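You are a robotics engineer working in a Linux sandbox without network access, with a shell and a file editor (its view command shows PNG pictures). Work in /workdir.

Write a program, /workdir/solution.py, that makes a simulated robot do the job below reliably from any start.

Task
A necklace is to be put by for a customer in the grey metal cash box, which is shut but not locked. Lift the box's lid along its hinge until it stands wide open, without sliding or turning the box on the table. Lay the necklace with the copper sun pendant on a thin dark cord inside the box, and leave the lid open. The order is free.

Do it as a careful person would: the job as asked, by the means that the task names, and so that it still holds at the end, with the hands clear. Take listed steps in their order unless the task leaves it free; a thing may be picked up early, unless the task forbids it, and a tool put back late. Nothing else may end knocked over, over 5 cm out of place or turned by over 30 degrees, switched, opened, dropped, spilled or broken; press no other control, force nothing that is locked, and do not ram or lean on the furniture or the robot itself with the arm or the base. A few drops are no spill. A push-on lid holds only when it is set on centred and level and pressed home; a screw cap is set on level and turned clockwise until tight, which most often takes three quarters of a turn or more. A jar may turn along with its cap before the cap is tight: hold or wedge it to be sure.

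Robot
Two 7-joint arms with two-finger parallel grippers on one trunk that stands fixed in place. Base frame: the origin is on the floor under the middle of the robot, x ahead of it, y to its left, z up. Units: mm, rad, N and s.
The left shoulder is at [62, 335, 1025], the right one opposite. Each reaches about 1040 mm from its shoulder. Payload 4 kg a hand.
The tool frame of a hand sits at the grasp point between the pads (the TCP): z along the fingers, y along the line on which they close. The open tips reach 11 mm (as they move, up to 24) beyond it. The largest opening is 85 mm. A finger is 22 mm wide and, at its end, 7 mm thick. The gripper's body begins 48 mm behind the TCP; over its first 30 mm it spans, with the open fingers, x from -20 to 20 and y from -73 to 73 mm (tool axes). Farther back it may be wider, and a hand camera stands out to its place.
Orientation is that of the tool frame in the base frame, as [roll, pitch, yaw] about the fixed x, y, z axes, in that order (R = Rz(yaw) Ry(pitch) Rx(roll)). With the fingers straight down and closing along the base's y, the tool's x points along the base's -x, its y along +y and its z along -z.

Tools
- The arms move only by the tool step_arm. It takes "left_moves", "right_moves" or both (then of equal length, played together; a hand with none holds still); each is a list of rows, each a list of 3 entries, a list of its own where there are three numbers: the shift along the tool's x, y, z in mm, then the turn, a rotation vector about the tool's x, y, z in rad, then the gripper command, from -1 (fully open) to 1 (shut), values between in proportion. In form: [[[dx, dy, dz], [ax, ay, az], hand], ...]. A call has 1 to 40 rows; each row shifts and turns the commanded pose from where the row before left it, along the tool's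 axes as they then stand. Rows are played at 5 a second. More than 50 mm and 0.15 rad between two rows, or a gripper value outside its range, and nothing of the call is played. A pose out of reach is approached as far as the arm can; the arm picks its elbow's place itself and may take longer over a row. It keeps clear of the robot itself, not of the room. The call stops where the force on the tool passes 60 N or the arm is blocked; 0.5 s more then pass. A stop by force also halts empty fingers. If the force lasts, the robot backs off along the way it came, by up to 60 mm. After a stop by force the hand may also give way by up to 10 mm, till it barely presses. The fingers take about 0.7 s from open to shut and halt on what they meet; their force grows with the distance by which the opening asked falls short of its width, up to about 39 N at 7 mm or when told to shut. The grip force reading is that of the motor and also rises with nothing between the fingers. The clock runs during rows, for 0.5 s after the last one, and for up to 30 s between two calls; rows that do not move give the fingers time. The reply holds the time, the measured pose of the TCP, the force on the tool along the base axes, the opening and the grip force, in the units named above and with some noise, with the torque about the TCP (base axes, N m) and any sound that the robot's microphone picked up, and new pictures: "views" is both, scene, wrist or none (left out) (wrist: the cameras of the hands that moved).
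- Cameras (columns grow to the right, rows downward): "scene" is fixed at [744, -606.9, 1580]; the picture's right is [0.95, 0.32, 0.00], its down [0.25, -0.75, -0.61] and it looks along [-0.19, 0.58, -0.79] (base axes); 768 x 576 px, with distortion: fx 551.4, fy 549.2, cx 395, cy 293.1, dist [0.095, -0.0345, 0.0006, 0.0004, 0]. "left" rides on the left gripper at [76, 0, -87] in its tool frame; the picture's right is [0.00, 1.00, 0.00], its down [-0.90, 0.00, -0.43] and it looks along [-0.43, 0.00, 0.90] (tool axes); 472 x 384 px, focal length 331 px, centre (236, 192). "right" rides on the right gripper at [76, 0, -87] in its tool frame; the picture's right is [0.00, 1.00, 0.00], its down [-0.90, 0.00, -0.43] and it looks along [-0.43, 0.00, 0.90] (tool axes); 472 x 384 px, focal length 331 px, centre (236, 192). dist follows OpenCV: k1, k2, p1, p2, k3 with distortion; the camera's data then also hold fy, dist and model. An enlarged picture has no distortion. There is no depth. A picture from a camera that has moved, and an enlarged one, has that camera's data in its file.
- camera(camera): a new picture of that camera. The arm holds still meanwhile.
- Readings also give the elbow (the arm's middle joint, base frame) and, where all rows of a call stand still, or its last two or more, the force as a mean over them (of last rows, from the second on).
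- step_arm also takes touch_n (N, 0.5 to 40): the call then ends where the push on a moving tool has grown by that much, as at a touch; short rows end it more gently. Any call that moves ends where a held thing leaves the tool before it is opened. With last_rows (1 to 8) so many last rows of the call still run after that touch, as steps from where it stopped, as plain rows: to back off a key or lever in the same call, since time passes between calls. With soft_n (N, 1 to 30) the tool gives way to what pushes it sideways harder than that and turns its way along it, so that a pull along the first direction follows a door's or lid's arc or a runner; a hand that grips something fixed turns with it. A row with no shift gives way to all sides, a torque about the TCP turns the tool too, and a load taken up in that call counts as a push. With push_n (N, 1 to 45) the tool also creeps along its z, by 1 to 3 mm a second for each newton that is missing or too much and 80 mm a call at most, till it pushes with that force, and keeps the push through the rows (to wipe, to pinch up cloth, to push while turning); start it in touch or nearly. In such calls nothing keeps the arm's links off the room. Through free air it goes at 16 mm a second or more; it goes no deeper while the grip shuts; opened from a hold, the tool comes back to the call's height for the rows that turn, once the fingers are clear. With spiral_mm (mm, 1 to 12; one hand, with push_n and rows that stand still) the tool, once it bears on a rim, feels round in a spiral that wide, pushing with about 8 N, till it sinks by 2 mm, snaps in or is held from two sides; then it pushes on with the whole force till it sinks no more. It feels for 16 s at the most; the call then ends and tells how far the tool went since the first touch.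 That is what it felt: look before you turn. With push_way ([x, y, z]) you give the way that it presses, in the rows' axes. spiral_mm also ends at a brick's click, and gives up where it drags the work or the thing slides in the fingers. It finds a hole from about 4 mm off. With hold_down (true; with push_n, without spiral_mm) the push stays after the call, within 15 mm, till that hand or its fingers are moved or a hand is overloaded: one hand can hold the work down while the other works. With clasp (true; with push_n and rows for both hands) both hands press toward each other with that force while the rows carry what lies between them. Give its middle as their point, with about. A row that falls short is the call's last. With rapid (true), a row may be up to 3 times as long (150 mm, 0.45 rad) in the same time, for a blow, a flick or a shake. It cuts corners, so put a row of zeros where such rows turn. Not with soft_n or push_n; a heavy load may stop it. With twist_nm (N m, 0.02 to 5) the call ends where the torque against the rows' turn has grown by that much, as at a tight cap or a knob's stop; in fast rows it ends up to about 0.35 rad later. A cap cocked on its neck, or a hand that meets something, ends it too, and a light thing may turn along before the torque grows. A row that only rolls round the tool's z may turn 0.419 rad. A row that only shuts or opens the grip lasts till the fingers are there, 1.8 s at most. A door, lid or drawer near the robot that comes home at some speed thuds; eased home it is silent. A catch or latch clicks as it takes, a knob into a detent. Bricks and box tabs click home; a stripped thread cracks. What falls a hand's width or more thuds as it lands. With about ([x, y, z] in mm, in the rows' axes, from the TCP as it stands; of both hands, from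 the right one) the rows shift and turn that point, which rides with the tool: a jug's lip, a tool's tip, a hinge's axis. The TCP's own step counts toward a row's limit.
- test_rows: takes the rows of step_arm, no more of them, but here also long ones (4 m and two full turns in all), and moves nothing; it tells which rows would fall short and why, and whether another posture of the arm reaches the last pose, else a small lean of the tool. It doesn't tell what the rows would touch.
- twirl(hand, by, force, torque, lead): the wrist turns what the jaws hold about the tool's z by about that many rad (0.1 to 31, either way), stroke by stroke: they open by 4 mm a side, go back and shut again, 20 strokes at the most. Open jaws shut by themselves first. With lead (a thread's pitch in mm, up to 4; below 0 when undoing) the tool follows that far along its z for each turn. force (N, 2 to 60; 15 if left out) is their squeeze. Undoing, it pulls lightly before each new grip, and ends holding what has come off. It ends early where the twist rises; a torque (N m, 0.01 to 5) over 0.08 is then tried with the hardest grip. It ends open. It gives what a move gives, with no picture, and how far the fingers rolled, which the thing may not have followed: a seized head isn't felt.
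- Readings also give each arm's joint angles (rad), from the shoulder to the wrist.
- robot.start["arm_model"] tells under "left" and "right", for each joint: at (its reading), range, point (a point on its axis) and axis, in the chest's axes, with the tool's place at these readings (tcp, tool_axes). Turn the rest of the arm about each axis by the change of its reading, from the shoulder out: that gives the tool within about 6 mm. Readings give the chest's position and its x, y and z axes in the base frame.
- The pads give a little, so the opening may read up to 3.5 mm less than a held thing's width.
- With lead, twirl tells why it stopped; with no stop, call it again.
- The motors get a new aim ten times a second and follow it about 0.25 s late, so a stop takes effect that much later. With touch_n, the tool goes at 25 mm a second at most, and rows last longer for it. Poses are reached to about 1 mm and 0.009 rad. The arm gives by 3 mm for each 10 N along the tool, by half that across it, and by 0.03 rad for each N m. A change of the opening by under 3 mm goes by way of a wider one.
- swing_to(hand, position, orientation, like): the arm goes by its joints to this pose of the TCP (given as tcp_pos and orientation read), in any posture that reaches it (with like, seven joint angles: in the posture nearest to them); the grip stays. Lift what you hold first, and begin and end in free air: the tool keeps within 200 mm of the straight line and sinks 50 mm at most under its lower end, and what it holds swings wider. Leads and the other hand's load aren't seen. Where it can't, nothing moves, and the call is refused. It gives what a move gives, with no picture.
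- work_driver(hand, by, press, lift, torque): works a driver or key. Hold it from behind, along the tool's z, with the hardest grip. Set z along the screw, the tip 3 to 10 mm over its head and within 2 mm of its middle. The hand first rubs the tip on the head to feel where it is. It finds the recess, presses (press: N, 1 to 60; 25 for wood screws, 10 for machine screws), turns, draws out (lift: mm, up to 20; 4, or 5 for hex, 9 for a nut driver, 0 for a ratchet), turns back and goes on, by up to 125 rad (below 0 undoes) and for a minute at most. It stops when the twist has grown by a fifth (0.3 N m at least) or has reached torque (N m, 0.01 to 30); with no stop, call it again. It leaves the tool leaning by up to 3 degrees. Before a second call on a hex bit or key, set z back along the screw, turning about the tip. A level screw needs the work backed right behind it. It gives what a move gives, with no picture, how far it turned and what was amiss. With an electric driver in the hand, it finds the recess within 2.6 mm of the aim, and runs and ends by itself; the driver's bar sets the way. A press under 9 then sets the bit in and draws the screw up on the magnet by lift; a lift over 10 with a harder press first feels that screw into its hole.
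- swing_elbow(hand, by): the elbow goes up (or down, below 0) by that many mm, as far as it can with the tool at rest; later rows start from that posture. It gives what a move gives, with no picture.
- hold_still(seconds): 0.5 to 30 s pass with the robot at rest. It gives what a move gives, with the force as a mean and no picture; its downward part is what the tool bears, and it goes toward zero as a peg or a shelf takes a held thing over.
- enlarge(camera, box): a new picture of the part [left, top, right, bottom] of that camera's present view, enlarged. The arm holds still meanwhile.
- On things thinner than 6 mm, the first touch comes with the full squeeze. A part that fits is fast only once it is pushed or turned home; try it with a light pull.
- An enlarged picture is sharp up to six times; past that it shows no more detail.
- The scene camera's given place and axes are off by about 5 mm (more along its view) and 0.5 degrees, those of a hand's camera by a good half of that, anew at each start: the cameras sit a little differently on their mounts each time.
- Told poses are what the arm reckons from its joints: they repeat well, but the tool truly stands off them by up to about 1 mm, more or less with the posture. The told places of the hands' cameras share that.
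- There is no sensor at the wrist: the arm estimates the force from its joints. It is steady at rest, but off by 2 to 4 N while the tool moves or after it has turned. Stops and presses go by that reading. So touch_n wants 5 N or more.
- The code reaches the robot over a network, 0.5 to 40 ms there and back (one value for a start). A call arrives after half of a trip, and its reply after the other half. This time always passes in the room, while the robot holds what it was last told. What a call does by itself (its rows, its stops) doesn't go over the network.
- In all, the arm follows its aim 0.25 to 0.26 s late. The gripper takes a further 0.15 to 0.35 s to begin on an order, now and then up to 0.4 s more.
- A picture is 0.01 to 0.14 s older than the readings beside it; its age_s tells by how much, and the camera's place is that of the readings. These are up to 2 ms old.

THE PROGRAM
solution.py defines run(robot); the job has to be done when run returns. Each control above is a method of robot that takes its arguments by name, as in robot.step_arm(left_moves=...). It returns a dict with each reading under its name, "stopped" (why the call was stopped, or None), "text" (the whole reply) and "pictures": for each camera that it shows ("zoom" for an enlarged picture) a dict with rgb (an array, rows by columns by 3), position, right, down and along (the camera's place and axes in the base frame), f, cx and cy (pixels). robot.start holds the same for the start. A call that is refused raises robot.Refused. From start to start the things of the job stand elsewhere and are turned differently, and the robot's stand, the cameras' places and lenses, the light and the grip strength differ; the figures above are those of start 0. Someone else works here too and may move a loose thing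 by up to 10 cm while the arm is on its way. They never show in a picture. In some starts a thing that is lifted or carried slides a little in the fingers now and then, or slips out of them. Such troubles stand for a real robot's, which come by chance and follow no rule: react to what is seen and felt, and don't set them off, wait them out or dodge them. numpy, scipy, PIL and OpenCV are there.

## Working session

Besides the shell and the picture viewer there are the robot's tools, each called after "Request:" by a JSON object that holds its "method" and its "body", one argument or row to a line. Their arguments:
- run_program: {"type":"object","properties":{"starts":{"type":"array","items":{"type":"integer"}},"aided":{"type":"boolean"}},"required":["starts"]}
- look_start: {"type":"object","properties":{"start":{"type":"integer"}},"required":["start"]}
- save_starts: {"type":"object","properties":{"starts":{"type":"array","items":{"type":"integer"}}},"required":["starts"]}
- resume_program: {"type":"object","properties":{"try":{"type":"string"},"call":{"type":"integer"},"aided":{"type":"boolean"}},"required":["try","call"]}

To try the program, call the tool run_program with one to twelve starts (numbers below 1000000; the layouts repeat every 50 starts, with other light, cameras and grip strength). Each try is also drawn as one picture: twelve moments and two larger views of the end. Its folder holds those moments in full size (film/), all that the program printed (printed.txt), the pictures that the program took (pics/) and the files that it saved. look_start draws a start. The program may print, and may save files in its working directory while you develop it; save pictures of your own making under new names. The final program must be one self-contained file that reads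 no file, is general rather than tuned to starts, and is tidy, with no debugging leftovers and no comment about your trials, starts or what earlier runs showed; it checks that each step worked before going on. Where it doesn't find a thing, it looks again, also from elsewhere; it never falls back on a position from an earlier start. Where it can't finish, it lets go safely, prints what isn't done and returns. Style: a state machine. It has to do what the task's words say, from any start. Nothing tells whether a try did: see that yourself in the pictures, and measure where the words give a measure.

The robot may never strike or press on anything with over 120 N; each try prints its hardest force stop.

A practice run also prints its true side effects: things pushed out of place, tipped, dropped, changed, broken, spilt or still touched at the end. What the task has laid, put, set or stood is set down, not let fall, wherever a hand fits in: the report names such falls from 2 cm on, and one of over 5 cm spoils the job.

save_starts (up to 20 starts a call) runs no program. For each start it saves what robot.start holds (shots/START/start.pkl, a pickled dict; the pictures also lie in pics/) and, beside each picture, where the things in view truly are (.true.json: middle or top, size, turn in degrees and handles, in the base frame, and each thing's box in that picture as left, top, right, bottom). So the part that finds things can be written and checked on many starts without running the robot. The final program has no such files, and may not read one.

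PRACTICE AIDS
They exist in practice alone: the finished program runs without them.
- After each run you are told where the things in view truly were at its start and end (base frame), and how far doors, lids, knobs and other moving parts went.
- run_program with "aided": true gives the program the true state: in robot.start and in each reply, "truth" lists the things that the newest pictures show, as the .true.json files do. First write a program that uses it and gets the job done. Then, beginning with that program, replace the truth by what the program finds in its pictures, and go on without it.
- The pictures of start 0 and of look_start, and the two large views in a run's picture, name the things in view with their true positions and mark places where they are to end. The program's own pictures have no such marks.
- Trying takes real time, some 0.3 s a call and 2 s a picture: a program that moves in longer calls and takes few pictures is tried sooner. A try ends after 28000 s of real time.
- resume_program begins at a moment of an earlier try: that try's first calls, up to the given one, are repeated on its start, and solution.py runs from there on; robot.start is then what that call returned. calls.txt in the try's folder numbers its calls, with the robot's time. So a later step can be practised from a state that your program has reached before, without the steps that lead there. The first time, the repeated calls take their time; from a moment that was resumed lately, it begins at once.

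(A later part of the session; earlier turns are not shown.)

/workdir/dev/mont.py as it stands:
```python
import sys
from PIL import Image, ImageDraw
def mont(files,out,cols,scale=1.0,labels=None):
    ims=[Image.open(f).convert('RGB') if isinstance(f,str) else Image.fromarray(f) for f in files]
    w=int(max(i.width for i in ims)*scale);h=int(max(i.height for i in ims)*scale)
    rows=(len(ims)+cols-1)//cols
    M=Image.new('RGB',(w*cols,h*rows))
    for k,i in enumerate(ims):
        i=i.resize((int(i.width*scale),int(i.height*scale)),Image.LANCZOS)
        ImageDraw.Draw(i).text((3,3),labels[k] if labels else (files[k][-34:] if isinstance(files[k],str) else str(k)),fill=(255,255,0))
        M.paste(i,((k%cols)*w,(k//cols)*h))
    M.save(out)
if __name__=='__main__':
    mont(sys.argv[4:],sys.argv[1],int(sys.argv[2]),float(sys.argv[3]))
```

```bash
cd /workdir; cat src/d_box.py src/e_seebox.py
```

```text
# ---------------------------------------------------------------- the cash box

TABLE_HEIGHT = 750.0
EDGE_RADIUS = 2.0


class Box:
    """The cash box. Its own axes start at the hinge's middle and run to the front, along the hinge and up."""

    DEPTH, HALF, WALL, LID = 151.0, 125.0, 55.0, 25.5
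    BAR = np.array([76.0, 0.0, 44.0])
    WIDE_OPEN = 100 * DEG

    def __init__(self, x, y, table, facing):
        self.values = np.array([x, y, table, facing])
        self.middle, self.table, self.facing = self.values[:3], table, facing
        self.axes = rotation(UP * facing)
        self.hinge = self.middle + self.axes @ [-76, 0, self.WALL]

    def lid_axes(self, angle):
        return self.axes @ rotation(-LEFT * angle)

    def place(self, points, angle=0.0):
        """Points of the box, or of its lid at that angle, in the base frame."""
        return self.hinge + np.asarray(points, float) @ self.lid_axes(angle).T

    def local(self, points, angle=0.0):
        return (points - self.hinge) @ self.lid_axes(angle)

    def offset(self, other):
        """How far a corner lies from where the other has it."""
        corners = list(itertools.product((0, self.DEPTH), (-self.HALF, self.HALF), (0,)))
        return np.linalg.norm((self.place(corners) - other.place(corners))[:, :2], axis=1).max()

    def carried(self, poses, other):
        """Poses that were planned at the other box, moved along to this one."""
        return [(self.place(other.local(position)), self.axes @ other.axes.T @ tool) for position, tool in poses]

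    def clearance(self, points, angle):
        """The distance of each point from the walls and from the lid at that angle."""
        def outside(local, low, high):
            beyond = np.maximum(np.array(low) - local, local - high)
            return np.linalg.norm(np.maximum(beyond, 0), axis=1) + np.minimum(beyond.max(1), 0)

        local = self.local(points)
        walls = np.hypot(outside(local[:, :2], (1, -self.HALF), (self.DEPTH, self.HALF)), np.maximum(local[:, 2], 0))
        return np.minimum(walls, outside(self.local(points, angle), (1, -self.HALF, 0), (self.DEPTH, self.HALF, self.LID)))


def box_blocks(box, angle):
    """The box as blocks: (lid angle, lowest corner, highest corner)."""
    low, high = np.array([1, -Box.HALF, -Box.WALL]), np.array([Box.DEPTH, Box.HALF, Box.LID])
    if angle < 2 * DEG:
        return [(0.0, low, high)]
    return [(0.0, low, high * [1, 1, 0]), (angle, low * [1, 1, 0], high)]


def in_sight(view, box, angle, points):
    """Which points neither the box nor a gripper hides."""
    seen = (sample(view.free, view.project(points)) > 0.99) & (view.depth(points) > 30)
    for tilt, low, high in box_blocks(box, angle):
        eye = box.local(view.position, tilt)
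        rays = box.local(points, tilt) - eye + 1e-9
        near, far = (low + 1.5 - eye) / rays, (high - 1.5 - eye) / rays
        enter, leave = np.minimum(near, far).max(1), np.maximum(near, far).min(1)
        seen &= ~((enter < leave) & (enter < 1) & (leave > 0))
    return seen


def box_edges(view, box, angle):
    """Visible points of the box's edges in its own axes, their ways for edge_pixels, and their weights."""
    found = []
    for tilt, low, high in box_blocks(box, angle):
        eye = box.local(view.position, tilt)
        for along, signs in itertools.product(range(3), itertools.product((-1, 1), repeat=2)):
            out = np.insert(signs, along, 0)
            start = np.where(out > 0, high, low)
            facing = np.sum((eye - start) * out > 0)
            if facing:
                radius = EDGE_RADIUS if out[2] == 0 or start[2] > 1 else 0.0
                start = start - out * radius * (1 if facing == 1 else 0.3)
                run = np.eye(3)[along]
                ends = box.place([start + 5 * run, start + run * (high - low - 5)], tilt)
                line = (*ends, radius if facing == 1 else 0, box.lid_axes(tilt) @ out)
                points, ways = view.outline([line], 5.0)
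                found.append(np.column_stack([points, ways, np.full(len(points), 1.0 if facing == 1 else 0.4)]))
    found = np.vstack(found)
    found = found[in_sight(view, box, angle, found[:, :3])]
    return box.local(found[:, :3]), found[:, 3:9], found[:, 9]


def edge_support(view, box, angle):
    """How much of the box's edges shows as a step in the picture, and how much of them is in sight."""
    local, ways, weights = box_edges(view, box, angle)
    if not len(local):
        return np.zeros(2)
    strength = view.find_edges(*view.edge_pixels(box.place(local), ways), 2)[1]
    return np.array([weights @ np.clip(strength / 0.1 - 0.3, 0, 1), weights.sum()])


def fit_box(views, box, angle, reaches=(10, 5, 2.5), height_doubt=2.0):
    """The box moved onto the edges that the views show, and the share of its edges that were found."""
    first = box.values
    for reach in reaches:
        marks = []
        for view in views:
            local, ways, weights = box_edges(view, box, angle)
            if len(local):
                pixels, normals = view.edge_pixels(box.place(local), ways)
                edges, strength = view.find_edges(pixels, normals, reach)
                marks.append((view, local, edges, normals, weights * np.clip(strength / 0.2 - 0.15, 0, 1)))

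        def misfit(values):
            terms = [(values - first) / [30, 30, height_doubt / 4, 0.3]]
            for view, local, edges, normals, weights in marks:
                off = ((view.project(Box(*values).place(local)) - edges) * normals).sum(1)
                terms.append(weights * off / np.sqrt(1 + (3 * off / reach) ** 2) ** 0.8)
            return np.concatenate(terms)

        box = Box(*least_squares(misfit, box.values, x_scale=[1, 1, 1, 0.01], max_nfev=12).x)
    found, sighted = sum(edge_support(view, box, angle) for view in views)
    return box, found / (sighted + 10)


def box_guesses(views, table, shut, count=6):
    """Likely poses of the box, by its outline in the views laid out flat at the height of its top."""
    cell, size, middle = 2.5, 440, np.array([750.0, -200.0])
    offsets = (np.arange(size) - size / 2) * cell
    flat = middle + np.dstack(np.meshgrid(offsets, offsets))
    layers = []
    for view in views:
        pixels = view.project(np.dstack([flat, np.full((size, size), table + Box.WALL + shut * (Box.LID - 1))]))
        shade = cv2.GaussianBlur(sample(view.log, pixels).mean(2), (0, 0), 1.0)
        free = cv2.erode(sample(view.free, pixels), np.ones((5, 5), np.uint8))
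        layers.append((*np.gradient(shade)[::-1], free))
    bare = sum(free * (0.5 - np.tanh(np.hypot(dx, dy) / 0.03)) for dx, dy, free in layers)
    deep, long, guesses = round(75 / cell), round(Box.HALF / cell), []
    for facing in np.arange(0, 180, 3):
        turn = cv2.getRotationMatrix2D((size / 2, size / 2), float(facing), 1)

        def summed(image, width, height):
            return cv2.blur(cv2.warpAffine(image.astype(np.float32), turn, (size, size)), (width, height))

        def steps(normal):
            return sum(free * (np.tanh(np.abs(dx * normal[0] + dy * normal[1]) / 0.04) - 0.35) for dx, dy, free in layers)

        sides = summed(steps(heading(facing * DEG)), 3, 2 * long + 1)
        ends = summed(steps(heading((facing + 90) * DEG)), 2 * deep + 1, 3)
        score = (np.roll(sides, deep, 1) + np.roll(sides, -deep, 1) + 0.7 * (np.roll(ends, long, 0) + np.roll(ends, -long, 0))
                 + 4 * summed(bare, 2 * deep - 7, 2 * long - 7))
        for _ in range(3):
            row, column = np.unravel_index(score.argmax(), score.shape)
            place = middle + rotation(UP * facing * DEG)[:2, :2] @ [offsets[column], offsets[row]]
            guesses.append((score[row, column], Box(*place, table, facing * DEG)))
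            cv2.circle(score, (int(column), int(row)), 6, -9.0, -1)
    chosen = []
    for _, box in sorted(guesses, key=lambda guess: -guess[0]):
        if len(chosen) < count and all(box.offset(other) > 14 for other in chosen):
            chosen.append(box)
    return chosen


def brass_evidence(view, box):
    """How well the brass key, lip and hinges of the shut box show where this pose has them."""
    yellow = view.log[..., 1] - view.log[..., 2] - 0.5 * np.abs(view.log[..., 0] - view.log[..., 1] - 0.1)
    parts = [([(r, a, -16) for r in (170, 174, 178) for a in (-4, 0, 4)], 24, 1.0),
             ([(155, a, 5) for a in range(-24, 25, 6)], 62, 0.6)]
    parts += [([(-1, side * 66 + a, 0) for a in range(-12, 13, 3)], 40, 0.3) for side in (-1, 1)]
    total = 0.0
    for points, aside, weight in parts:
        rows = [box.place(points + LEFT * shift) for shift in (0, -aside, aside)]
        seen = np.all([in_sight(view, box, 0, row) for row in rows], 0)
        here, left, right = (sample(yellow, view.project(row)) for row in rows)
        total += weight * np.mean(seen * (np.clip((here - np.maximum(left, right)) / 0.15, 0, 1) - 0.3))
    return total


def find_shut_box(views, table):
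    """The shut box as the first view shows it, the share of its edges found, and how sure its front is."""
    fits = [fit_box(views[:1], guess, 0) for guess in box_guesses(views, table, True)]
    box, share = max(fits, key=lambda fit: edge_support(views[0], fit[0], 0) @ [1, -0.6])
    turned = Box(*box.values + [0, 0, 0, np.pi])
    lead = brass_evidence(views[0], box) - brass_evidence(views[0], turned)
    return (box if lead > 0 else turned), share, abs(lead)


def lid_angle(view, box):
    """The angle at which the lid's edges show best."""
    angles = np.arange(0, 103, 1.5) * DEG
    return angles[np.argmax([edge_support(view, box, angle) @ [1, -0.5] for angle in angles])]
```

```bash
cd /workdir; cat src/f_necklace.py src/g_plan.py
```

```text
# ---------------------------------------------------------------- the necklace

BEADS_LENGTH = 55.0        # from the sun's middle to where the bare cord begins
CORD_STEP = 5.0
CORD_MARKS = np.arange(BEADS_LENGTH, 236.0, CORD_STEP)
STRAND_GAPS = np.interp(CORD_MARKS, (62, 103, 143, 183), (10.0, 6.5, 3.0, 1.0))


@dataclass
class Necklace:
    """The sun pendant's place, points midway between the cord's two strands, and how clearly they showed."""
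    sun: np.ndarray
    cord: np.ndarray
    clarity: np.ndarray

    def at(self, length):
        """The cord's point that far from the sun, and its level direction there, toward the clasp."""
        near = np.abs(CORD_MARKS - length) <= 3 * CORD_STEP
        slope, point = np.polyfit(CORD_MARKS[near] - length, self.cord[near], 1)
        return point, unit(slope * [1, 1, 0])


def copper_spots(tint, free, pixel):
    """How much each place of a picture, with pixels of that size, looks like the middle of the pendant."""
    def blurred(image, width):
        return cv2.GaussianBlur(image.astype(np.float32), (0, 0), width / pixel)

    red, green, blue = np.moveaxis(blurred(tint, 1.0), 2, 0)
    copper = free * np.clip((red - green - 0.1) / 0.25, 0, 1) * np.clip((green - blue) / 0.15, 0, 1)
    return blurred(copper, 5.5) - 0.6 * blurred(copper, 14)


class Plan:
    """A view laid out flat round a point."""

    CELL = 0.6

    def __init__(self, view, middle, reach):
        offsets = np.arange(-reach, reach, self.CELL)
        self.corner = middle - [reach, reach, 0]
        grid = middle + np.dstack([*np.meshgrid(offsets, offsets), np.zeros((len(offsets),) * 2)])
        pixels = view.project(grid)
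        self.free = cv2.erode(sample(view.free, pixels) * (view.depth(grid) > 30), np.ones((9, 9), np.uint8))
        self.tint = sample(view.tint, pixels)

    def at(self, image, points):
        """The image's values at the points, given by x and y."""
        return sample(image, (points[..., :2] - self.corner[:2]) / self.CELL)

    def blurred(self, image, width):
        return cv2.GaussianBlur(image.astype(np.float32), (0, 0), width / self.CELL)

    @cached_property
    def ridges(self):
        """Thin dark lines without a warm tint: their strength, and that by the cosine and sine of twice their angle."""
        dy, dx = np.gradient(self.blurred(self.tint.mean(2), 0.7), self.CELL)
        (yy, xy), xx = np.gradient(dy, self.CELL), np.gradient(dx, self.CELL, axis=1)
        warmth = self.blurred(self.tint[..., 0] - self.tint[..., 2], 1.0)
        weight = self.free * np.clip((0.35 - warmth) / 0.25, 0, 1)
        return (np.dstack([(xx + yy) / 2, (yy - xx) / 2, -xy]) * weight[..., None]).astype(np.float32)

    def line_strength(self, points, angles):
        """From 0 to 1, how clearly a thin dark line runs through each point at its angle."""
        mean, cosine, sine = np.moveaxis(self.at(self.ridges, points), -1, 0)
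        turned = cosine * np.cos(2 * angles) + sine * np.sin(2 * angles)
        return np.tanh(np.maximum(mean + turned - np.abs(mean - turned), 0) / 0.2)

    def suns(self, count=24):
        """Places of copper discs of the pendant's size, the clearest first."""
        score = copper_spots(self.tint, self.free, self.CELL)
        for _ in range(count):
            row, column = np.unravel_index(score.argmax(), score.shape)
            if score[row, column] < 0.22:
                return
            yield self.corner + self.CELL * np.array([column, row, 0]), score[row, column]
            cv2.circle(score, (int(column), int(row)), int(16 / self.CELL), 0.0, -1)

    def trace(self, sun, beam=150):
        """The likeliest run of a two-stranded cord that starts from the sun."""
        bearings, bends = (a.ravel() for a in np.meshgrid(np.arange(0, 360, 0.75) * DEG, np.arange(-30, 31, 10) * DEG))
        angles, scores = bearings + bends, -np.abs(bends)
        paths = (sun[:2] + BEADS_LENGTH * np.column_stack([np.cos(bearings), np.sin(bearings)]))[:, None]
        clarity = np.zeros((len(paths), 0))
        turns = np.array([-24, -13, -6, -2.5, 0, 2.5, 6, 13, 24]) * DEG
        for gap in STRAND_GAPS:
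            ahead = np.column_stack([np.cos(angles), np.sin(angles)])
            aside = np.outer([1.0, 0.8, 0.5, 0.0], [-gap / 2, gap / 2])[..., None, None] * (ahead[:, ::-1] * [-1, 1])
            points = paths[:, -1] + aside + np.array([-1.7, 0, 1.7])[:, None, None, None, None] * ahead
            strands = self.line_strength(points, angles).mean(0)
            seen = ((strands.min(1) + strands.mean(1)) / 2 * np.array([1, 0.97, 0.85, 1 - gap / 30])[:, None]).max(0)
            scores, clarity = scores + seen, np.column_stack([clarity, seen])
            order = np.argsort(-scores)
            cells = np.column_stack([paths[order, -1] / 0.7, angles[order] / (5 * DEG)]).round() @ [1e7, 1e3, 1]
            keep = order[np.sort(np.unique(cells, return_index=True)[1])[:beam * max(1, 6 - clarity.shape[1])]]
            best = Necklace(sun, np.insert(paths[keep[0]], 2, sun[2], 1), clarity[keep[0]])
            parents, turn = np.repeat(keep, len(turns)), np.tile(turns, len(keep))
            angles, scores, clarity = angles[parents] + turn, scores[parents] - 4 * turn ** 2, clarity[parents]
            ends = paths[parents, -1] + CORD_STEP * np.column_stack([np.cos(angles), np.sin(angles)])
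            paths = np.concatenate([paths[parents], ends[:, None]], 1)
        return best


def find_necklace(view, middle, reach):
    """The copper sun with the clearest cord within reach of the point, or None; and the view laid out flat."""
    plan = Plan(view, middle, reach)
    found = [(plan.trace(sun), score) for sun, score in plan.suns()]
    scores = [necklace.clarity.mean() + necklace.clarity[:12].mean() + score for necklace, score in found]
    print('  scores', np.sort(scores)[::-1][:3].round(2).tolist())
    return found[np.argmax(scores)][0] if found and max(scores) > 1.4 else None


def crowding(view, point, along):
    """From -1 to 1: how much more of the table is covered to the left of the cord than to its right."""
    plan = Plan(view, point, 70)
    covered = (np.abs(plan.tint).max(2) > 0.4) * plan.free
    runs, sides = np.meshgrid(np.arange(-40, 20), np.arange(18, 40))
    left, right = (plan.at(covered, point + runs[..., None] * along + side * sides[..., None] * np.cross(UP, along)).mean()
                   for side in (1, -1))
    return left - right


def hanging_sun(views, hold, tail):
    """Where all the views show the pendant, hanging from the hold on the side away from the tail; or None."""
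    steps = np.arange(-140, 141, 2.5)
    offsets = np.stack(np.meshgrid(steps, steps, steps[steps < 50]), -1).reshape(-1, 3)
    lengths = np.linalg.norm(offsets, axis=1)
    places = hold + offsets[(lengths > 70) & (lengths < 145) & (np.abs(offsets @ np.cross(UP, tail)) < 20 - offsets @ tail)]
    spots = np.array([sample(copper_spots(view.tint, view.free, view.depth(places.mean(0)) / view.focal[0]),
                             view.project(places)) for view in views])
    scores = (spots.mean(0) + spots.min(0)) / 2
    print('  hang', spots[:, scores.argmax()].round(2).tolist(), (places[scores.argmax()] - hold) @ tool_frame(UP, tail))
    return places[scores.argmax()] if scores.max() > 0.12 else None



# ---------------------------------------------------------------- planning

PAD_CORNER = np.array([-11.0, 0.0, 24.0])
CRADLE = np.array([0.0, 0.0, -15.0])        # where a cord rests behind the shut pads
PINCH_AT = 70.0                             # along the cord from the sun
ARM_SAG = 2.5                               # how far the arm gives under the lid's weight


@dataclass
class Way:
    """One way to do a step: the poses, a rank (lower is better) and the posture to begin in."""
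    name: str
    poses: list
    rank: float
    opening: float = OPEN
    posture: np.ndarray = None


def hand_balls(pose, opening):
    """Centres and radii of balls that cover a hand from behind its pads up to the wrist."""
    tip, half = finger_reach(opening), opening / 2
    balls = [(0, 0, -80, 38), (0, 0, -120, 42), (0, 0, -170, 46), (0, 0, -230, 46), (0, 0, -300, 54),
             (48, 0, -110, 22), (-50, 0, -120, 22)]
    for side in (-1, 1):
        balls += [(0, side * (half + 7), tip - 27, 10), (0, side * (half + 11), tip - 45, 15),
                  (0, side * (half / 2 + 36), -42, 16), (0, side * 52, -62, 16), (76, side * 15, -102, 22)]
    balls = np.array(balls)
    return pose[0] + balls[:, :3] @ pose[1].T, balls[:, 3]


def room_at_box(box, pose, opening, angle):
    """The hand's least distance from the box and from the things that lie round it."""
    centres, radii = hand_balls(pose, opening)
    beside = np.abs(box.local(centres)[:, :2] - [76, 0]) > [75, 125]
    height = np.where(beside.any(1), centres[:, 2] - box.table - 35, np.inf)
    return (np.minimum(box.clearance(centres, angle), height) - radii).min()


def reachable(arm, ways, posture=None):
    """The ways that the arm can go, best first."""
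    if not ways:
        return []
    keys = [[way.poses[round(k)] for k in np.linspace(0, len(way.poses) - 1, 10)] for way in ways]
    rooms, postures = arm.chain.rate(keys, posture)
    for way, room, first in zip(ways, rooms, postures):
        way.rank, way.posture = way.rank + 10 * max(0, 0.35 - room), first
    return sorted((way for way, room in zip(ways, rooms) if room > 0.04), key=lambda way: way.rank)


def handle_ways(box):
    """Ways to lift the lid by its handle. The hand lags behind the lid's turn till one pad bears the handle."""
    angles = np.linspace(0, 96, 25) * DEG
    for forward, aside, eye in itertools.product((0, 15, 30), range(-60, 61, 15), (-1, 1)):
        leant = rotation(AHEAD * aside * DEG) @ tool_frame(-UP, eye * LEFT)
        depth = 24 - 11 * (1 - abs(np.sin(aside * DEG))) / np.cos(aside * DEG)
        tools = [rotation(LEFT * min(forward * DEG + angle, 42 * DEG)) @ leant for angle in angles]
        poses = [(box.place(Box.BAR - depth * tool[:, 2], angle) + ARM_SAG * (angle > 0) * UP, box.lid_axes(angle) @ tool)
                 for tool, angle in zip(tools, angles)]
        if min(room_at_box(box, pose, 16, angle) for pose, angle in zip(poses[::6], angles[::6])) > 2:
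            before = poses[0][0] - 50 * poses[0][1][:, 2] + 15 * UP, poses[0][1]
            after = poses[-1][0] - 45 * poses[-1][1][:, 2], poses[-1][1]
            yield Way('handle', [before] + poses + [after], abs(aside) / 60 + abs(forward - 15) / 50, 26)


def lip_ways(box):
    """Ways to raise the brass lip on one finger's pad, then go in under the lid and push it over."""
    opening = 60.0
    angles = np.concatenate([[0, 1.5, 3, 5, 7.5], np.linspace(10, 96, 24)])
    lead = np.interp(angles, (0, 6, 12, 20, 35, 45), (0, 0, 6, 10, 14, 24))
    for start, aside, eye in itertools.product((30, 40), range(-45, 46, 15), (-1, 1)):
        pitches = np.interp(angles, (0, 15, 45, 96), (start, start, 45, 48)) * DEG
        beside_key = 24.0 * (-np.sign(aside) or eye)

        def pose(tip, pitch):
            inward = np.array([-np.cos(pitch), 0, -np.sin(pitch)])
            normal = np.array([-np.sin(pitch), 0, np.cos(pitch)])
            tool = rotation(normal * -aside * DEG) @ tool_frame(inward, eye * LEFT)
            corner = 11 * np.sign(round(tool[:, 0] @ inward, 3)) * tool[:, 0]
            return box.place(tip + normal * opening / 2 - corner - finger_reach(opening) * tool[:, 2]), box.axes @ tool

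        poses = []
        for angle, pitch, more in zip(angles * DEG, pitches, lead):
            slope = pitch - angle
            edge = np.array([157, beside_key, 2.5] if slope > 22.6 * DEG else [151, beside_key, 0])
            under = more + (5.3 / np.cos(pitches[0]) if slope > 22.6 * DEG else 0)
            poses.append(pose(rotation(-LEFT * angle) @ (edge - under * np.array([np.cos(slope), 0, np.sin(slope)])), pitch))
        if min(room_at_box(box, pose, opening, angle) for pose, angle in zip(poses[::4], angles[::4] * DEG)) > -4:
            before = [pose(np.array([r, beside_key, n]), pitches[0]) for r, n in ((195, 35), (168, -6), (151.7, -6))]
            after = poses[-1][0] - 50 * poses[-1][1][:, 2] + 20 * box.axes[:, 0], poses[-1][1]
            yield Way('lip', before + poses + [after], 1.2 + abs(aside) / 60 + (start - 30) / 40, opening)


def pinch_pose(point, along, lean):
    """The fingers lie low along the cord, so that the corners of their pads bite it at the point."""
    tool = tool_frame(np.sin(lean * DEG) * along - np.cos(lean * DEG) * UP, UP)
    return point - tool @ PAD_CORNER, tool


def taking_ways(taker, pinch, point, along, floor):
    """Ways to shut the fingers round the cord just beyond the other hand's pinch at the point.

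    A squeezed cord rolls out between the pads, so the pads meet beyond it and it rests behind them.
    """
    opening = 36.0
    other, sizes = hand_balls(pinch, 14)
    other, sizes = np.vstack([other, pinch[0] + 12 * pinch[1][:, 2]]), np.append(sizes, 12)
    across = np.cross(UP, along)
    across *= np.sign(across @ (point - taker.chain.shoulder))
    sloping = along - UP * (point[2] - floor) / 155
    for gap, pitch, skew in itertools.product((41, 47), range(20, 61, 5), range(-10, 31, 5)):
        level = np.cos(pitch * DEG) * across - np.sin(pitch * DEG) * UP
        tool = tool_frame(np.cos(skew * DEG) * level + np.sin(skew * DEG) * along, sloping)
        slant = abs(sloping @ tool[:, 2]) / (sloping @ tool[:, 0])
        pose = point + gap * sloping - tool @ CRADLE + (4 + 11 * slant) * tool[:, 2], tool
        centres, radii = hand_balls(pose, opening)
        apart = (np.linalg.norm(centres[:, None] - other, axis=2) - radii[:, None] - sizes).min()
        if apart > 5 and (centres[:, 2] - radii - np.where(radii > 10, 26, 18)).min() > floor:
            rank = (gap - 41) / 20 + abs(pitch - 35) / 50 + 2 * slant ** 2
            yield Way('take', [(pose[0] - 160 * tool[:, 2], tool), pose], rank, opening)


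def picking_ways(giver, taker, necklace, veer, floor):
    """The best pair of ways for one hand to pinch the cord up and for the other to take it over."""
    point, along = necklace.at(PINCH_AT)
    point[2] = floor
    veered = rotation(UP * veer) @ along
    pairs = []
    for rank, lean, height, back in ((0, 60, 88, 15), (0.6, 60, 96, 45), (1.4, 60, 104, 80), (2, 54, 88, 0), (3, 60, 110, 150)):
        if all(pinch.rank + take.rank > rank for pinch, take in pairs):
            raised = point + height * UP - back * along
            poses = [giver.chain.within_reach(*pinch_pose(point + 90 * UP - 70 * veered, veered, 45))]
            poses += [pinch_pose(point + above * UP, veered, lean) for above in (35, 7, -6)]
            poses += [pinch_pose(spot, along, lean) for spot in (point + 15 * UP, point + 50 * UP - back / 5 * along, raised)]
            pairs += zip(reachable(giver, [Way('pinch', poses, rank, 14)]),
                         reachable(taker, list(taking_ways(taker, poses[-1], raised, along, floor))))
    if not pairs:
        raise Failed('the cord is out of reach')
    return min(pairs, key=lambda pair: pair[0].rank + pair[1].rank)


def laying_ways(arm, box, sun):
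    """Ways to carry the necklace over the lid and lower it along a diagonal of the box, which it just fits.

    The sun's place is given from the cradle, in the tool's axes.
    """
    for end, skew, lean, depth in itertools.product((-1, 1), (12, 20), range(0, 31, 10), (40, 50)):
        along = box.axes @ [np.sin(skew * DEG), end * np.cos(skew * DEG), 0]
        corner = box.place([depth, -end * 93, 3 - Box.WALL])
        wanted = tool_frame(np.tan(lean * DEG) * along - UP, along)
        wanted = rotation(np.cross(along, unit(wanted @ sun * [1, 1, 0]))) @ wanted
        down = []
        for height in (380, 285, 170, 120, 80, 43):
            tool = arm.chain.within_reach(corner + 95 * along + (height - 15) * UP, wanted)[1]
            down.append((corner - tool @ sun * [1, 1, 0] + height * UP - tool @ CRADLE, tool))
        room = min(room_at_box(box, pose, 20, Box.WIDE_OPEN) for pose in down)
        if room > 3:
            turn = np.linalg.norm(rotation_vector(arm.aim[1].T @ down[1][1]))
            droop = np.arcsin(-unit(tool @ sun)[2])
            rank = turn + 3 * abs(droop - 30 * DEG) - skew / 30 + depth / 50 + max(0, 10 - room) / 10
            yield Way('lay', down, rank + along @ unit([-1, 1, 0]), 20)
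```

```bash
cd /workdir; cat src/h_job.py dev/dbg.py dev/build.sh dev/g.py
```

```text
# ---------------------------------------------------------------- the job

USUAL_SUN = np.array([-100.0, 0.0, 30.0])   # from the cradle, in the tool's axes

def holds_cord(arm):
    return arm.width == SHUT and 1.0 < arm.opening < 6.0


class Job:
    """The state machine: each state is a method that returns the next state."""

    def __init__(self, robot):
        self.robot = robot
        self.left, self.right = Arm(robot, 'left'), Arm(robot, 'right')
        self.table = TABLE_HEIGHT
        self.box = self.box_view = self.necklace = self.way = None
        self.lid, self.laid, self.veer = 0.0, False, 0.0

    def scene(self):
        picture = self.robot.camera(camera='scene')['pictures']['scene']
        return View(picture, hands=[gripper_parts(*arm.pose, arm.opening) for arm in (self.left, self.right)])

    def look(self, arm):
        return arm.look([self.left if arm is self.right else self.right])

    def look_down(self, arm, spot, height):
        arm.width = OPEN
        arm.travel(arm.viewing_pose(np.append(spot[:2], self.table), height * UP), self.table + 340)
        return self.look(arm)

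    def search_spots(self, arm):
        """Spots that cover the table within an arm's reach."""
        inward = -np.sign(arm.chain.shoulder[1]) * LEFT
        return [arm.chain.shoulder + ahead * AHEAD + aside * inward
                for ahead, aside in ((660, 0), (620, 300), (620, -250), (850, 0))]

    def find_box(self):
        guesses = box_guesses([self.look(self.right), self.scene()], self.table, True, 1)
        for spot in [guess.middle for guess in guesses] + self.search_spots(self.right):
            for _ in range(2):
                view = self.look_down(self.right, spot, 420)
                box, share, lead = find_shut_box([view], self.table)
                print('  box', box.values.round(2), round(share, 2), round(lead, 2))
                if share > 0.7 and lead > 0.3 and np.linalg.norm((box.middle - spot)[:2]) < 60:
                    self.box, self.box_view, self.lid = box, view, 0.0
                    return self.approach_lid
                if share < 0.5:
                    break
                spot = box.middle
        raise Failed('the cash box was not found')

    def approach_lid(self):
        arm = self.right
        for way in reachable(arm, [*handle_ways(self.box), *lip_ways(self.box)])[:5]:
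            arm.width = way.opening
            arm.travel(way.poses[0], self.table + 250, way.posture)
            view = self.look(arm)
            near, share = fit_box([view], self.box, 0, (12, 5, 2.5))
            print('  near', way.name, round(way.rank, 2), round(share, 2), round(near.offset(self.box), 1))
            if share < 0.55 or near.offset(self.box) > 6:
                arm.move([arm.raised(arm.aim, self.table + 250)])
                return self.find_box
            box = fit_box([view, self.box_view], near, 0, (5, 2.5))[0]
            way.poses = box.carried(way.poses, self.box)
            if arm.can_follow(way.poses):
                self.box, self.way = box, way
                return self.lift_handle if way.name == 'handle' else self.lift_lip
        raise Failed('no way to lift the lid is in reach')

    def lift_handle(self):
        arm, poses = self.right, self.way.poses
        arm.move(poses[1:2], step=15)
        arm.grip(4.0, rows=4)
        print('  grip', arm.opening)
        if not 5.5 < arm.opening < 12:
            arm.grip(self.way.opening)
            arm.move(poses[:1])
            raise Failed('the handle is not between the fingers')
        arm.move(poses[2:11], step=12)
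        arm.grip(15.0)
        arm.move(poses[11:], step=12)
        return self.check_lid

    def lift_lip(self):
        arm, poses = self.right, self.way.poses
        arm.move(poses[1:2], step=15)
        arm.move(poses[2:8], step=4)
        arm.move(poses[8:], step=12)
        return self.check_lid

    def check_lid(self):
        self.right.move([self.right.raised(self.right.aim, self.table + 340)])
        view = self.look_down(self.right, self.box.middle, 460)
        box, share = fit_box([view], self.box, Box.WIDE_OPEN)
        self.lid = lid_angle(view, box)
        print('  lid', round(self.lid / DEG), round(share, 2), round(box.offset(self.box), 1))
        if self.lid < 90 * DEG or share < 0.6:
            raise Failed('the lid does not stand open')
        self.box = box
        return self.find_necklace

    def find_necklace(self):
        for spot in self.search_spots(self.left):
            view = self.look_down(self.left, spot, 420)
            self.necklace = find_necklace(view, np.append(spot[:2], self.table + 1.5), 330)
            if self.necklace:
                self.veer = 12 * DEG * np.clip(crowding(view, *self.necklace.at(PINCH_AT)) / 0.3, -1, 1)
                print('  necklace', self.necklace.at(PINCH_AT)[0], round(self.veer / DEG))
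                return self.approach_cord
        raise Failed('the necklace was not found')

    def approach_cord(self):
        pinch, take = picking_ways(self.left, self.right, self.necklace, self.veer, self.table)
        self.left.travel(pinch.poses[0], self.table + 200, pinch.posture)
        self.right.width = take.opening
        self.right.travel(take.poses[0], self.table + 300, take.posture)
        before = self.necklace.at(PINCH_AT)[0]
        self.necklace = find_necklace(self.look(self.left), before, 200)
        if not self.necklace:
            raise Failed('the necklace is not where it was')
        print('  again', self.necklace.at(PINCH_AT)[0], round(pinch.rank, 2), round(take.rank, 2))
        return self.approach_cord if np.linalg.norm(self.necklace.at(PINCH_AT)[0] - before) > 15 else self.pinch_cord

    def pinch_cord(self):
        pinch, self.way = picking_ways(self.left, self.right, self.necklace, self.veer, self.table)
        arm, poses = self.left, pinch.poses
        arm.width = pinch.opening
        arm.move(poses[1:2], step=25)
        arm.move(poses[2:3], step=10)
        arm.attempt(poses[3:4], step=3, touch_n=5)
        arm.attempt([arm.shifted(-2.5 * UP)], pressing=True)
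        arm.grip(SHUT, pressing=True)
        arm.attempt(poses[4:], step=8, turn=0.1)
        print('  lifted', arm.opening)
        if not holds_cord(arm):
            raise Failed('the pinch missed the cord')
        return self.take_over

    def take_over(self):
        giver, taker = self.left, self.right
        taker.move(self.way.poses[1:], step=22)
        taker.grip(SHUT, rows=4)
        print('  taken', giver.opening, taker.opening, taker.stopped)
        for _ in range(2):
            if holds_cord(taker):
                taker.grip(10.0)
                taker.move([taker.shifted(6 * taker.aim[1][:, 2])])
                taker.grip(SHUT)
                print('  deeper', giver.opening, taker.opening, taker.stopped)
        self.look(taker)
        giver.grip(20.0)
        giver.move([giver.shifted(40 * UP - 30 * giver.aim[1][:, 2]), giver.shifted(120 * UP - 60 * giver.aim[1][:, 2] + 180 * LEFT)])
        taker.move([taker.raised(taker.shifted(-50 * taker.aim[1][:, 0]), self.table + height) for height in (130, 210)], step=15)
        self.look(taker)
        return self.carry

    def carry(self):
        arm = self.right
        ways = list(laying_ways(arm, self.box, USUAL_SUN))
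        for way in ways:
            top = way.poses[0][0][2]
            way.poses[:1] = [arm.raised(pose, min(top, pose[0][2] + 60 * k))
                             for k, pose in enumerate(between(arm.aim, way.poses[0], 120, 0.5))]
        way = reachable(arm, ways, arm.posture)[0]
        arm.move(way.poses[:-4], step=30, turn=0.1)
        return self.lay_down

    def lay_down(self):
        arm, watcher = self.right, self.left
        hold, tool = arm.pose[0] + arm.pose[1] @ CRADLE, arm.pose[1]
        target, views = hold + tool @ USUAL_SUN, []
        toward = unit((watcher.chain.shoulder - target) * [1, 1, 0])
        watcher.width = OPEN
        for bearing in (-40, -15, 10):
            watcher.travel(watcher.viewing_pose(target, 250 * rotation(UP * bearing * DEG) @ toward + 130 * UP), self.table + 280)
            views.append(watcher.look())
        sun = hanging_sun(views, hold, unit(tool[:, 0] * [1, 1, 0]))
        if sun is None:
            raise Failed('the necklace does not hang from the hand')
        way = reachable(arm, list(laying_ways(arm, self.box, (sun - hold) @ tool)), arm.posture)[0]
        print('  lay', round(way.rank, 2), round(np.arcsin(way.poses[-1][1][2, 0]) / DEG), arm.can_follow(way.poses))
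        arm.move(way.poses[1:3], step=20, turn=0.1)
        self.look(arm)
        arm.move(way.poses[3:], step=10)
        side(self,self.box.middle+80*UP,2.5)
        arm.grip(way.opening)
        arm.move(way.poses[2::-1], step=25)
        self.look_down(arm, self.box.middle, 400)
        self.laid = True
        return None


def run(robot):
    job = Job(robot)
    state = job.find_box
    while state:
        try:
            state = state()
        except Failed as trouble:
            print(state.__name__, trouble)
            return


# ---- dev only
np.set_printoptions(suppress=True,precision=1,linewidth=170)
MODEL={'left': {'at': [0.3276, 0.37874, -0.35849, 1.18351, 0.12985, 1.60047, 2.48099], 'range': [[-3.05433, 3.05433], [-2.19911, 2.19911], [-3.05433, 3.05433], [0.03491, 2.53073], [-3.05433, 3.05433], [-2.04204, 2.04204], [-3.05433, 3.05433]], 'point': [[60.0, 330.0, -128.4], [61.7, 335.1, 0.0], [137.4, 316.1, 195.5], [207.2, 286.1, 391.8], [368.1, 153.6, 398.9], [451.7, 88.7, 402.1], [451.7, 88.4, 234.6]], 'axis': [[0.0, 0.0, -1.0], [0.3217, 0.9468, 0.0], [0.3502, -0.119, 0.9291], [0.6099, 0.7818, -0.1297], [0.7905, -0.6117, 0.0303], [0.6119, 0.7909, -0.0003], [0.0003, -0.0005, -1.0]], 'tcp': [451.7, 88.4, 92.6], 'tool_axes': [[-1.0, -0.0021, -0.0003], [-0.0021, 1.0, -0.0006], [0.0003, -0.0005, -1.0]]}, 'right': {'at': [0.49794, 0.40771, 0.93427, 1.52175, -0.33074, 1.37864, -2.68135], 'range': [[-3.05433, 3.05433], [-2.19911, 2.19911], [-3.05433, 3.05433], [0.03491, 2.53073], [-3.05433, 3.05433], [-2.04204, 2.04204], [-3.05433, 3.05433]], 'point': [[60.0, -330.0, -128.4], [62.6, -334.7, 0.0], [138.9, -300.5, 193.1], [214.5, -255.0, 384.2], [400.2, -340.3, 342.5], [493.4, -386.4, 322.3], [493.6, -386.3, 154.9]], 'axis': [[0.0, 0.0, 1.0], [-0.4777, 0.8785,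 0.0], [-0.3484, -0.1894, -0.918], [0.3646, 0.8749, -0.3189], [-0.8796, 0.436, 0.1905], [0.4441, 0.896, -0.0002], [-0.0003, 0.0003, 1.0]], 'tcp': [493.6, -386.3, 12.8], 'tool_axes': [[-1.0, -0.0001, -0.0003], [-0.0001, 1.0, -0.0003], [0.0003, -0.0003, -1.0]]}}
def prep(robot):
    robot.start.setdefault('arm_model',MODEL)
def truth(rep):
    return {x['name']:x for x in rep.get('truth') or []}
def say(tag,*arms):
    print(tag,*[f'| {a.side[0]} p{a.pose[0]} e{a.pose[0]-a.aim[0]} w{a.opening} gf{a.squeeze} q{a.posture} {(a.stopped or "")[24:60]}' for a in arms])
def side(job,point,factor=3):
    v=job.scene() if not hasattr(job,'_sv') else job._sv; job._sv=v
    half=v.size/factor/2; m=np.clip(v.project(point),half,v.size-half)
    job.robot.enlarge(camera='scene',box=np.concatenate([m-half,m+half]).round().astype(int).tolist())
def profile(job,name):
    L,R=job.left,job.right
    c=R.pose[0]+R.pose[1]@CRADLE; a=unit(R.pose[1][:,0]*[1,1,0]); v=job.look(L)
    S,H=np.meshgrid(np.arange(-160,160,.8),np.arange(40,-160,-.8))
    im=np.ascontiguousarray(sample(v.rgb,v.project(c+S[...,None]*a+H[...,None]*UP)).astype(np.uint8))
    for s in range(-160,160,20):
        for h in range(-160,40,20): cv2.circle(im,(int((s+160)/.8),int((40-h)/.8)),2 if s%100==0 and h%100==0 else 0,(0,255,255),-1)
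    cv2.imwrite(f'o{name}.png',im[...,::-1])
cd /workdir; cat src/*.py dev/dbg.py "$@" > solution.py; python3 -m py_compile solution.py
# g.py run cols scale gamma cam:slice ...
import sys,glob; sys.path.insert(0,'/workdir/dev')
from mont import mont
from PIL import Image; import numpy as np
run,cols,scale,g=sys.argv[1:5]; fs=[]
for d in ([sorted(glob.glob('/workdir/runs/*'))[-1]] if run=='last' else [d for r in run.split(',') for d in sorted(glob.glob(f'/workdir/runs/{r}'))]):
  for a in sys.argv[5:]:
    cam,sl=a.split('=');f=sorted(glob.glob(f'{d}/pics/*{cam}.png')); fs+=eval('f['+sl+']')
mont([(255*(np.array(Image.open(f).convert('RGB').resize((472,384)))/255)**float(g)).astype('uint8') for f in fs],'/tmp/m.png',int(cols),float(scale),[f.split('/')[-3]+' '+f.split('/')[-1][:-4] for f in fs])
```

View /workdir/start0/pics/000_scene.png

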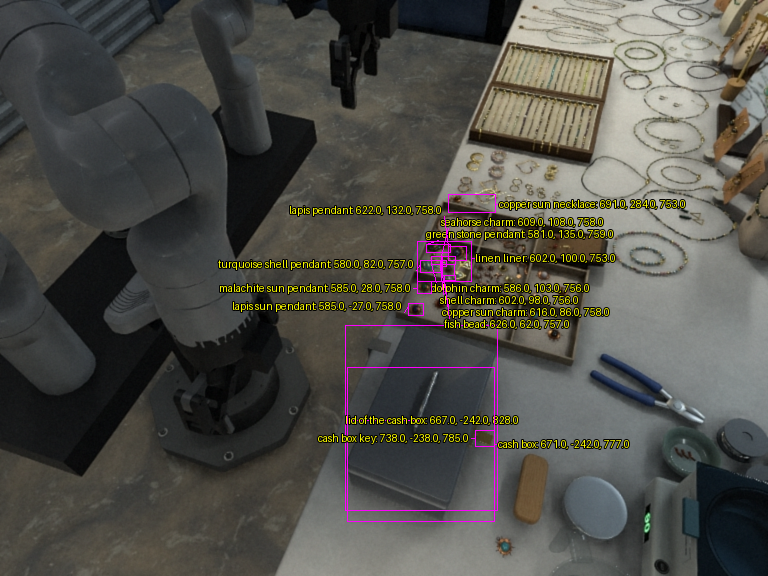

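```bash
cd /workdir; python3 dev/g.py '041*' 5 .72 .8 left=-3: right=-2:; cat runs/041_start8/printed.txt; cat runs/041_start8/calls.txt | cut -c1-150
```

```text
  box [ 791.2 -228.7  751.1    3.2] 0.9 1.42
  near lip 1.2 0.8 3.0
  lid 100 0.92 2.8
  scores [2.17, 1.52, 1.51]
  necklace [747.9 326.3 751.5] -12
  scores [2.36, 1.7, 1.35]
  again [747.7 326.2 751.5] 1.88 0.53
  lifted 2.7
  taken 2.7 0.0 None
  hang [0.27000001072883606, 0.15000000596046448, 0.4699999988079071] [-103.4  -20.8  -27.5]
  lay 0.71 15 True
1 0.0 s camera
2 0.3 s camera
3 0.5 s camera
4 0.8 s camera
5 1.5 s test_rows
6 6.5 s step_arm
7 7.3 s step_arm
8 7.3 s camera
9 14.7 s swing_to
10 16.0 s step_arm
11 17.3 s step_arm
12 17.3 s camera
13 17.4 s test_rows
14 18.7 s step_arm
15 22.3 s step_arm
16 28.8 s step_arm
17 29.7 s step_arm
18 29.8 s test_rows
19 32.5 s step_arm
20 33.2 s step_arm
21 33.2 s camera
22 42.0 s swing_to
23 42.7 s step_arm
24 43.6 s step_arm
25 43.6 s camera
26 47.5 s test_rows
27 49.1 s step_arm
28 50.4 s step_arm
29 55.9 s swing_to
30 57.2 s step_arm
31 58.7 s step_arm
32 58.8 s camera
33 63.4 s step_arm
34 64.5 s step_arm
35 66.1 s step_arm
36 66.8 s step_arm
37 68.7 s step_arm
38 73.1 s step_arm
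39 75.2 s step_arm
40 77.3 s step_arm
41 77.3 s camera
42 78.9 s step_arm
43 81.8 s step_arm
44 84.7 s step_arm
45 84.7 s camera
46 91.1 s step_arm
47 98.0 s swing_to
48 99.3 s step_arm
49 100.0 s step_arm
50 100.1 s camera
51 102.1 s step_arm
52 102.1 s camera
53 103.8 s step_arm
54 103.8 s camera
55 104.1 s test_rows
56 106.3 s step_arm
57 106.3 s camera
58 109.8 s step_arm
59 109.8 s camera
60 109.9 s enlarge
61 111.4 s step_arm
62 114.9 s step_arm
63 115.0 s test_rows
64 118.3 s step_arm
65 119.2 s step_arm
66 119.2 s camera
```

View /tmp/m.png

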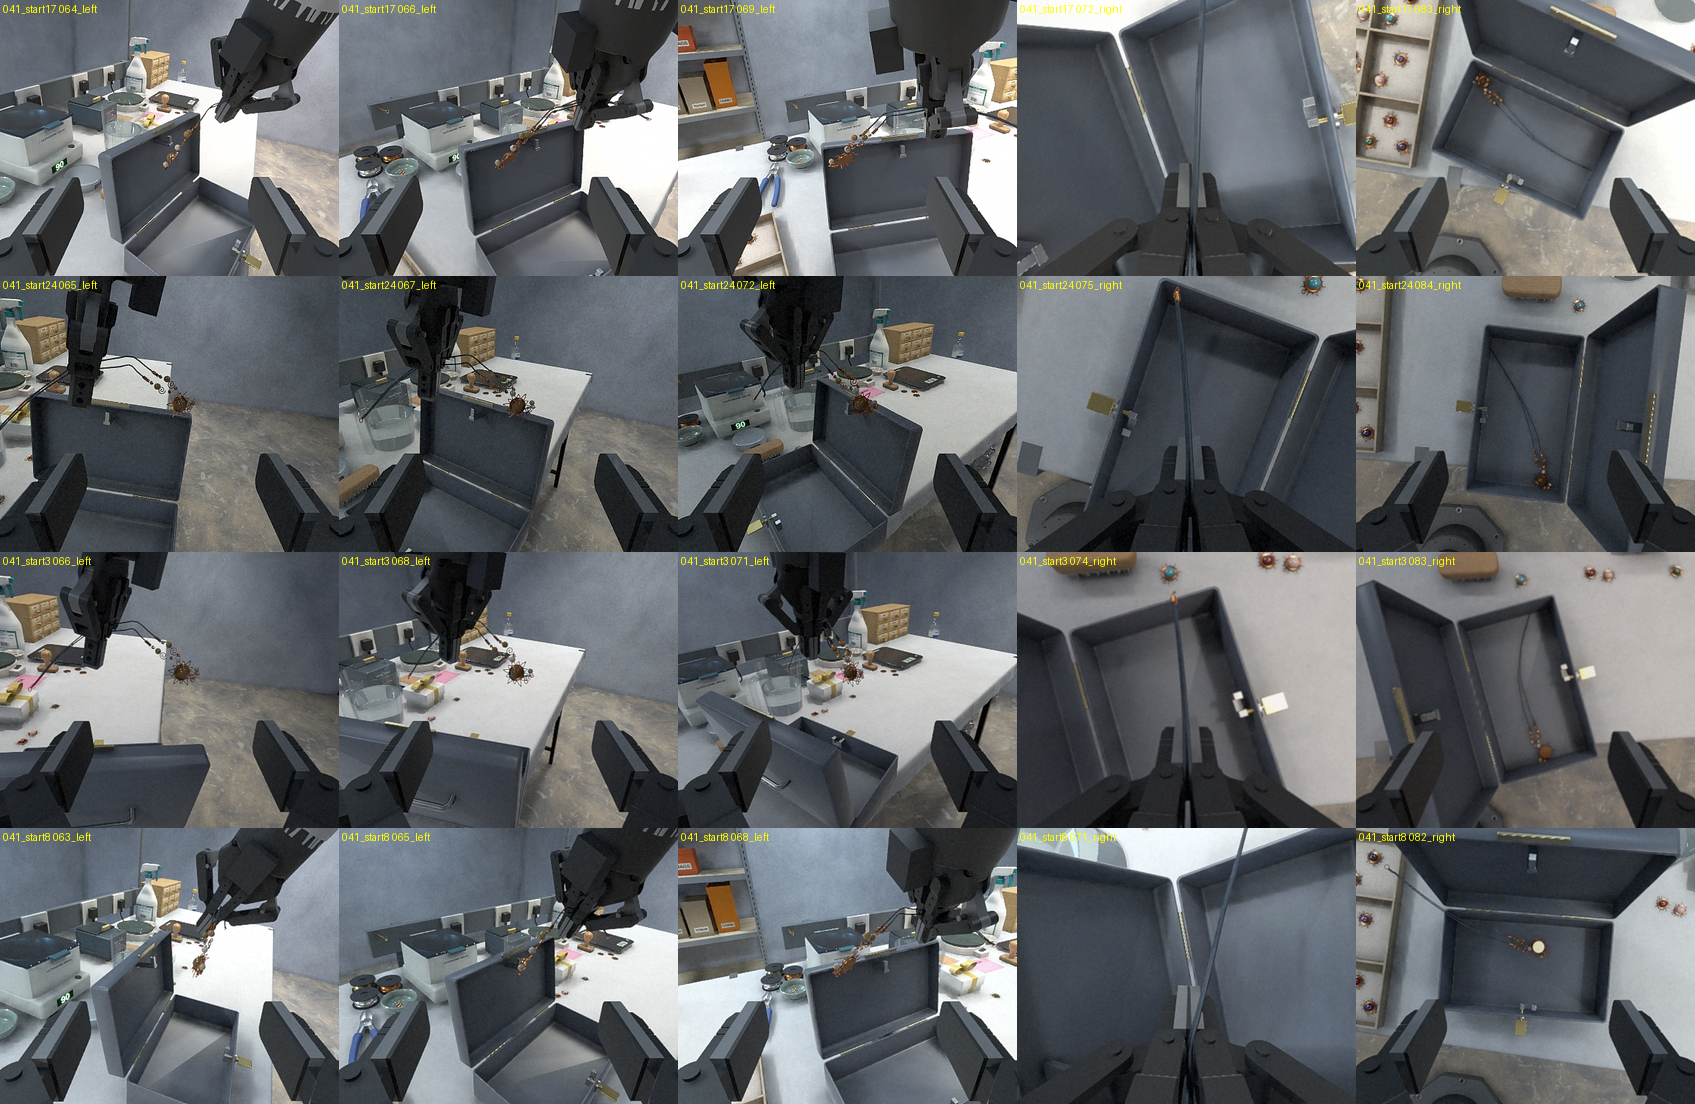

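```bash
cd /workdir; cat dev/t_neck.py | head -50; cat dev/t_plan.py | head -60; ls runs/041_start8/pics | head -50; cat runs/041_start8/pics/063_left.json
```

```text
exec(open('/workdir/dev/rt.py').read())
def loadview(f,opening=85):
    p=loadpic(f); pos,R=toolpose(p)
    return View(p,None,[gripper_parts(pos,R,opening)])
if __name__=='__main__':
  ims=[]
  for f in sys.argv[1:]:
    v=loadview(f); d=v.axes[2]; mid=v.position+d*(751.5-v.position[2])/d[2]
    t0=time.time(); P=Plan(v,mid,330); im=v.rgb.astype(np.uint8).copy(); out=[]
    for sun,sc in P.suns():
        n=P.trace(sun); out.append((n.clarity.mean(),n.clarity[:12].mean(),sc,n))
        cv2.circle(im,tuple(v.project(sun).round().astype(int).tolist()),3,(0,255,255),1)
    out.sort(key=lambda o:-o[0])
    for p in v.project(out[0][3].cord): cv2.circle(im,tuple(p.round().astype(int).tolist()),1,(255,0,0),-1)
    print(f[-26:],len(out),[(round(a,2),round(b,2),round(float(c),2),n.sun[:2].round().tolist()) for a,b,c,n in out[:4]],out[0][3].at(75),round(time.time()-t0,1))
    ims.append(im)
  sys.path.insert(0,'/workdir/dev'); from mont import mont; mont(ims,'/tmp/m.png',3,1)
exec(open('/workdir/dev/rt.py').read())
class FA(Arm):
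    def __init__(s,d,side): s.chain=Chain(d,side); s.side=side
def tbox(s):
    T={}
    for f in glob.glob(f'/workdir/shots/{s}/pics/*.true.json'):
        t=json.load(open(f)); t=t if isinstance(t,list) else t['things']; T.update({x['name']:x for x in t})
    l=T['lid of the cash box']; fr=np.cross(UP,l['axis']); a=(T['cash box']['yaw']-90)*DEG
    c=(np.array(l['pivot'])+76*heading(a)+l['handles'][0])/2
    return Box(c[0],c[1],750,a),T
if __name__=='__main__':
  for s in range(30):
    d=pickle.load(open(f'/workdir/shots/{s}/start.pkl','rb')); R=FA(d,'right')
    b,T=tbox(s); t0=time.time()
    W=reachable(R,[*handle_ways(b),*lip_ways(b)])
    P=np.array(T['copper sun necklace']['centre'])-[691,284,753]+[640,277,808]
    K=reachable(R,list(taking_ways(R,P,heading(-8*DEG),750)))
    print(s,b.middle[:2].round(),round(b.facing/DEG),sum(w.name=='handle' for w in W),sum(w.name=='lip' for w in W),[(w.name,round(w.rank,2),(b.axes.T@w.poses[1][1][:,2]).round(2).tolist()) for w in W[:1]],len(K),K and (round(K[0].rank,2),K[0].poses[-1][1][:,2]),round(time.time()-t0,1))
000_left.json
000_left.png
000_right.json
000_right.png
000_scene.json
000_scene.png
001_left.json
001_left.png
002_right.json
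002_right.png
003_right.json
003_right.png
004_scene.json
004_scene.png
009_right.json
009_right.png
014_right.json
014_right.png
025_right.json
025_right.png
030_left.json
030_left.png
039_left.json
039_left.png
051_right.json
051_right.png
056_right.json
056_right.png
063_left.json
063_left.png
065_left.json
065_left.png
068_left.json
068_left.png
071_right.json
071_right.png
074_scene.json
074_scene.png
075_zoom.json
075_zoom.png
082_right.json
082_right.png
{"position": [743.5, 103.0, 1120.5], "right": [-0.922, -0.3703, 0.1134], "down": [-0.266, 0.3928, -0.8803], "along": [0.2814, -0.8418, -0.4606], "f": 330.7, "cx": 236.0, "cy": 192.0, "age_s": 0.024}
```

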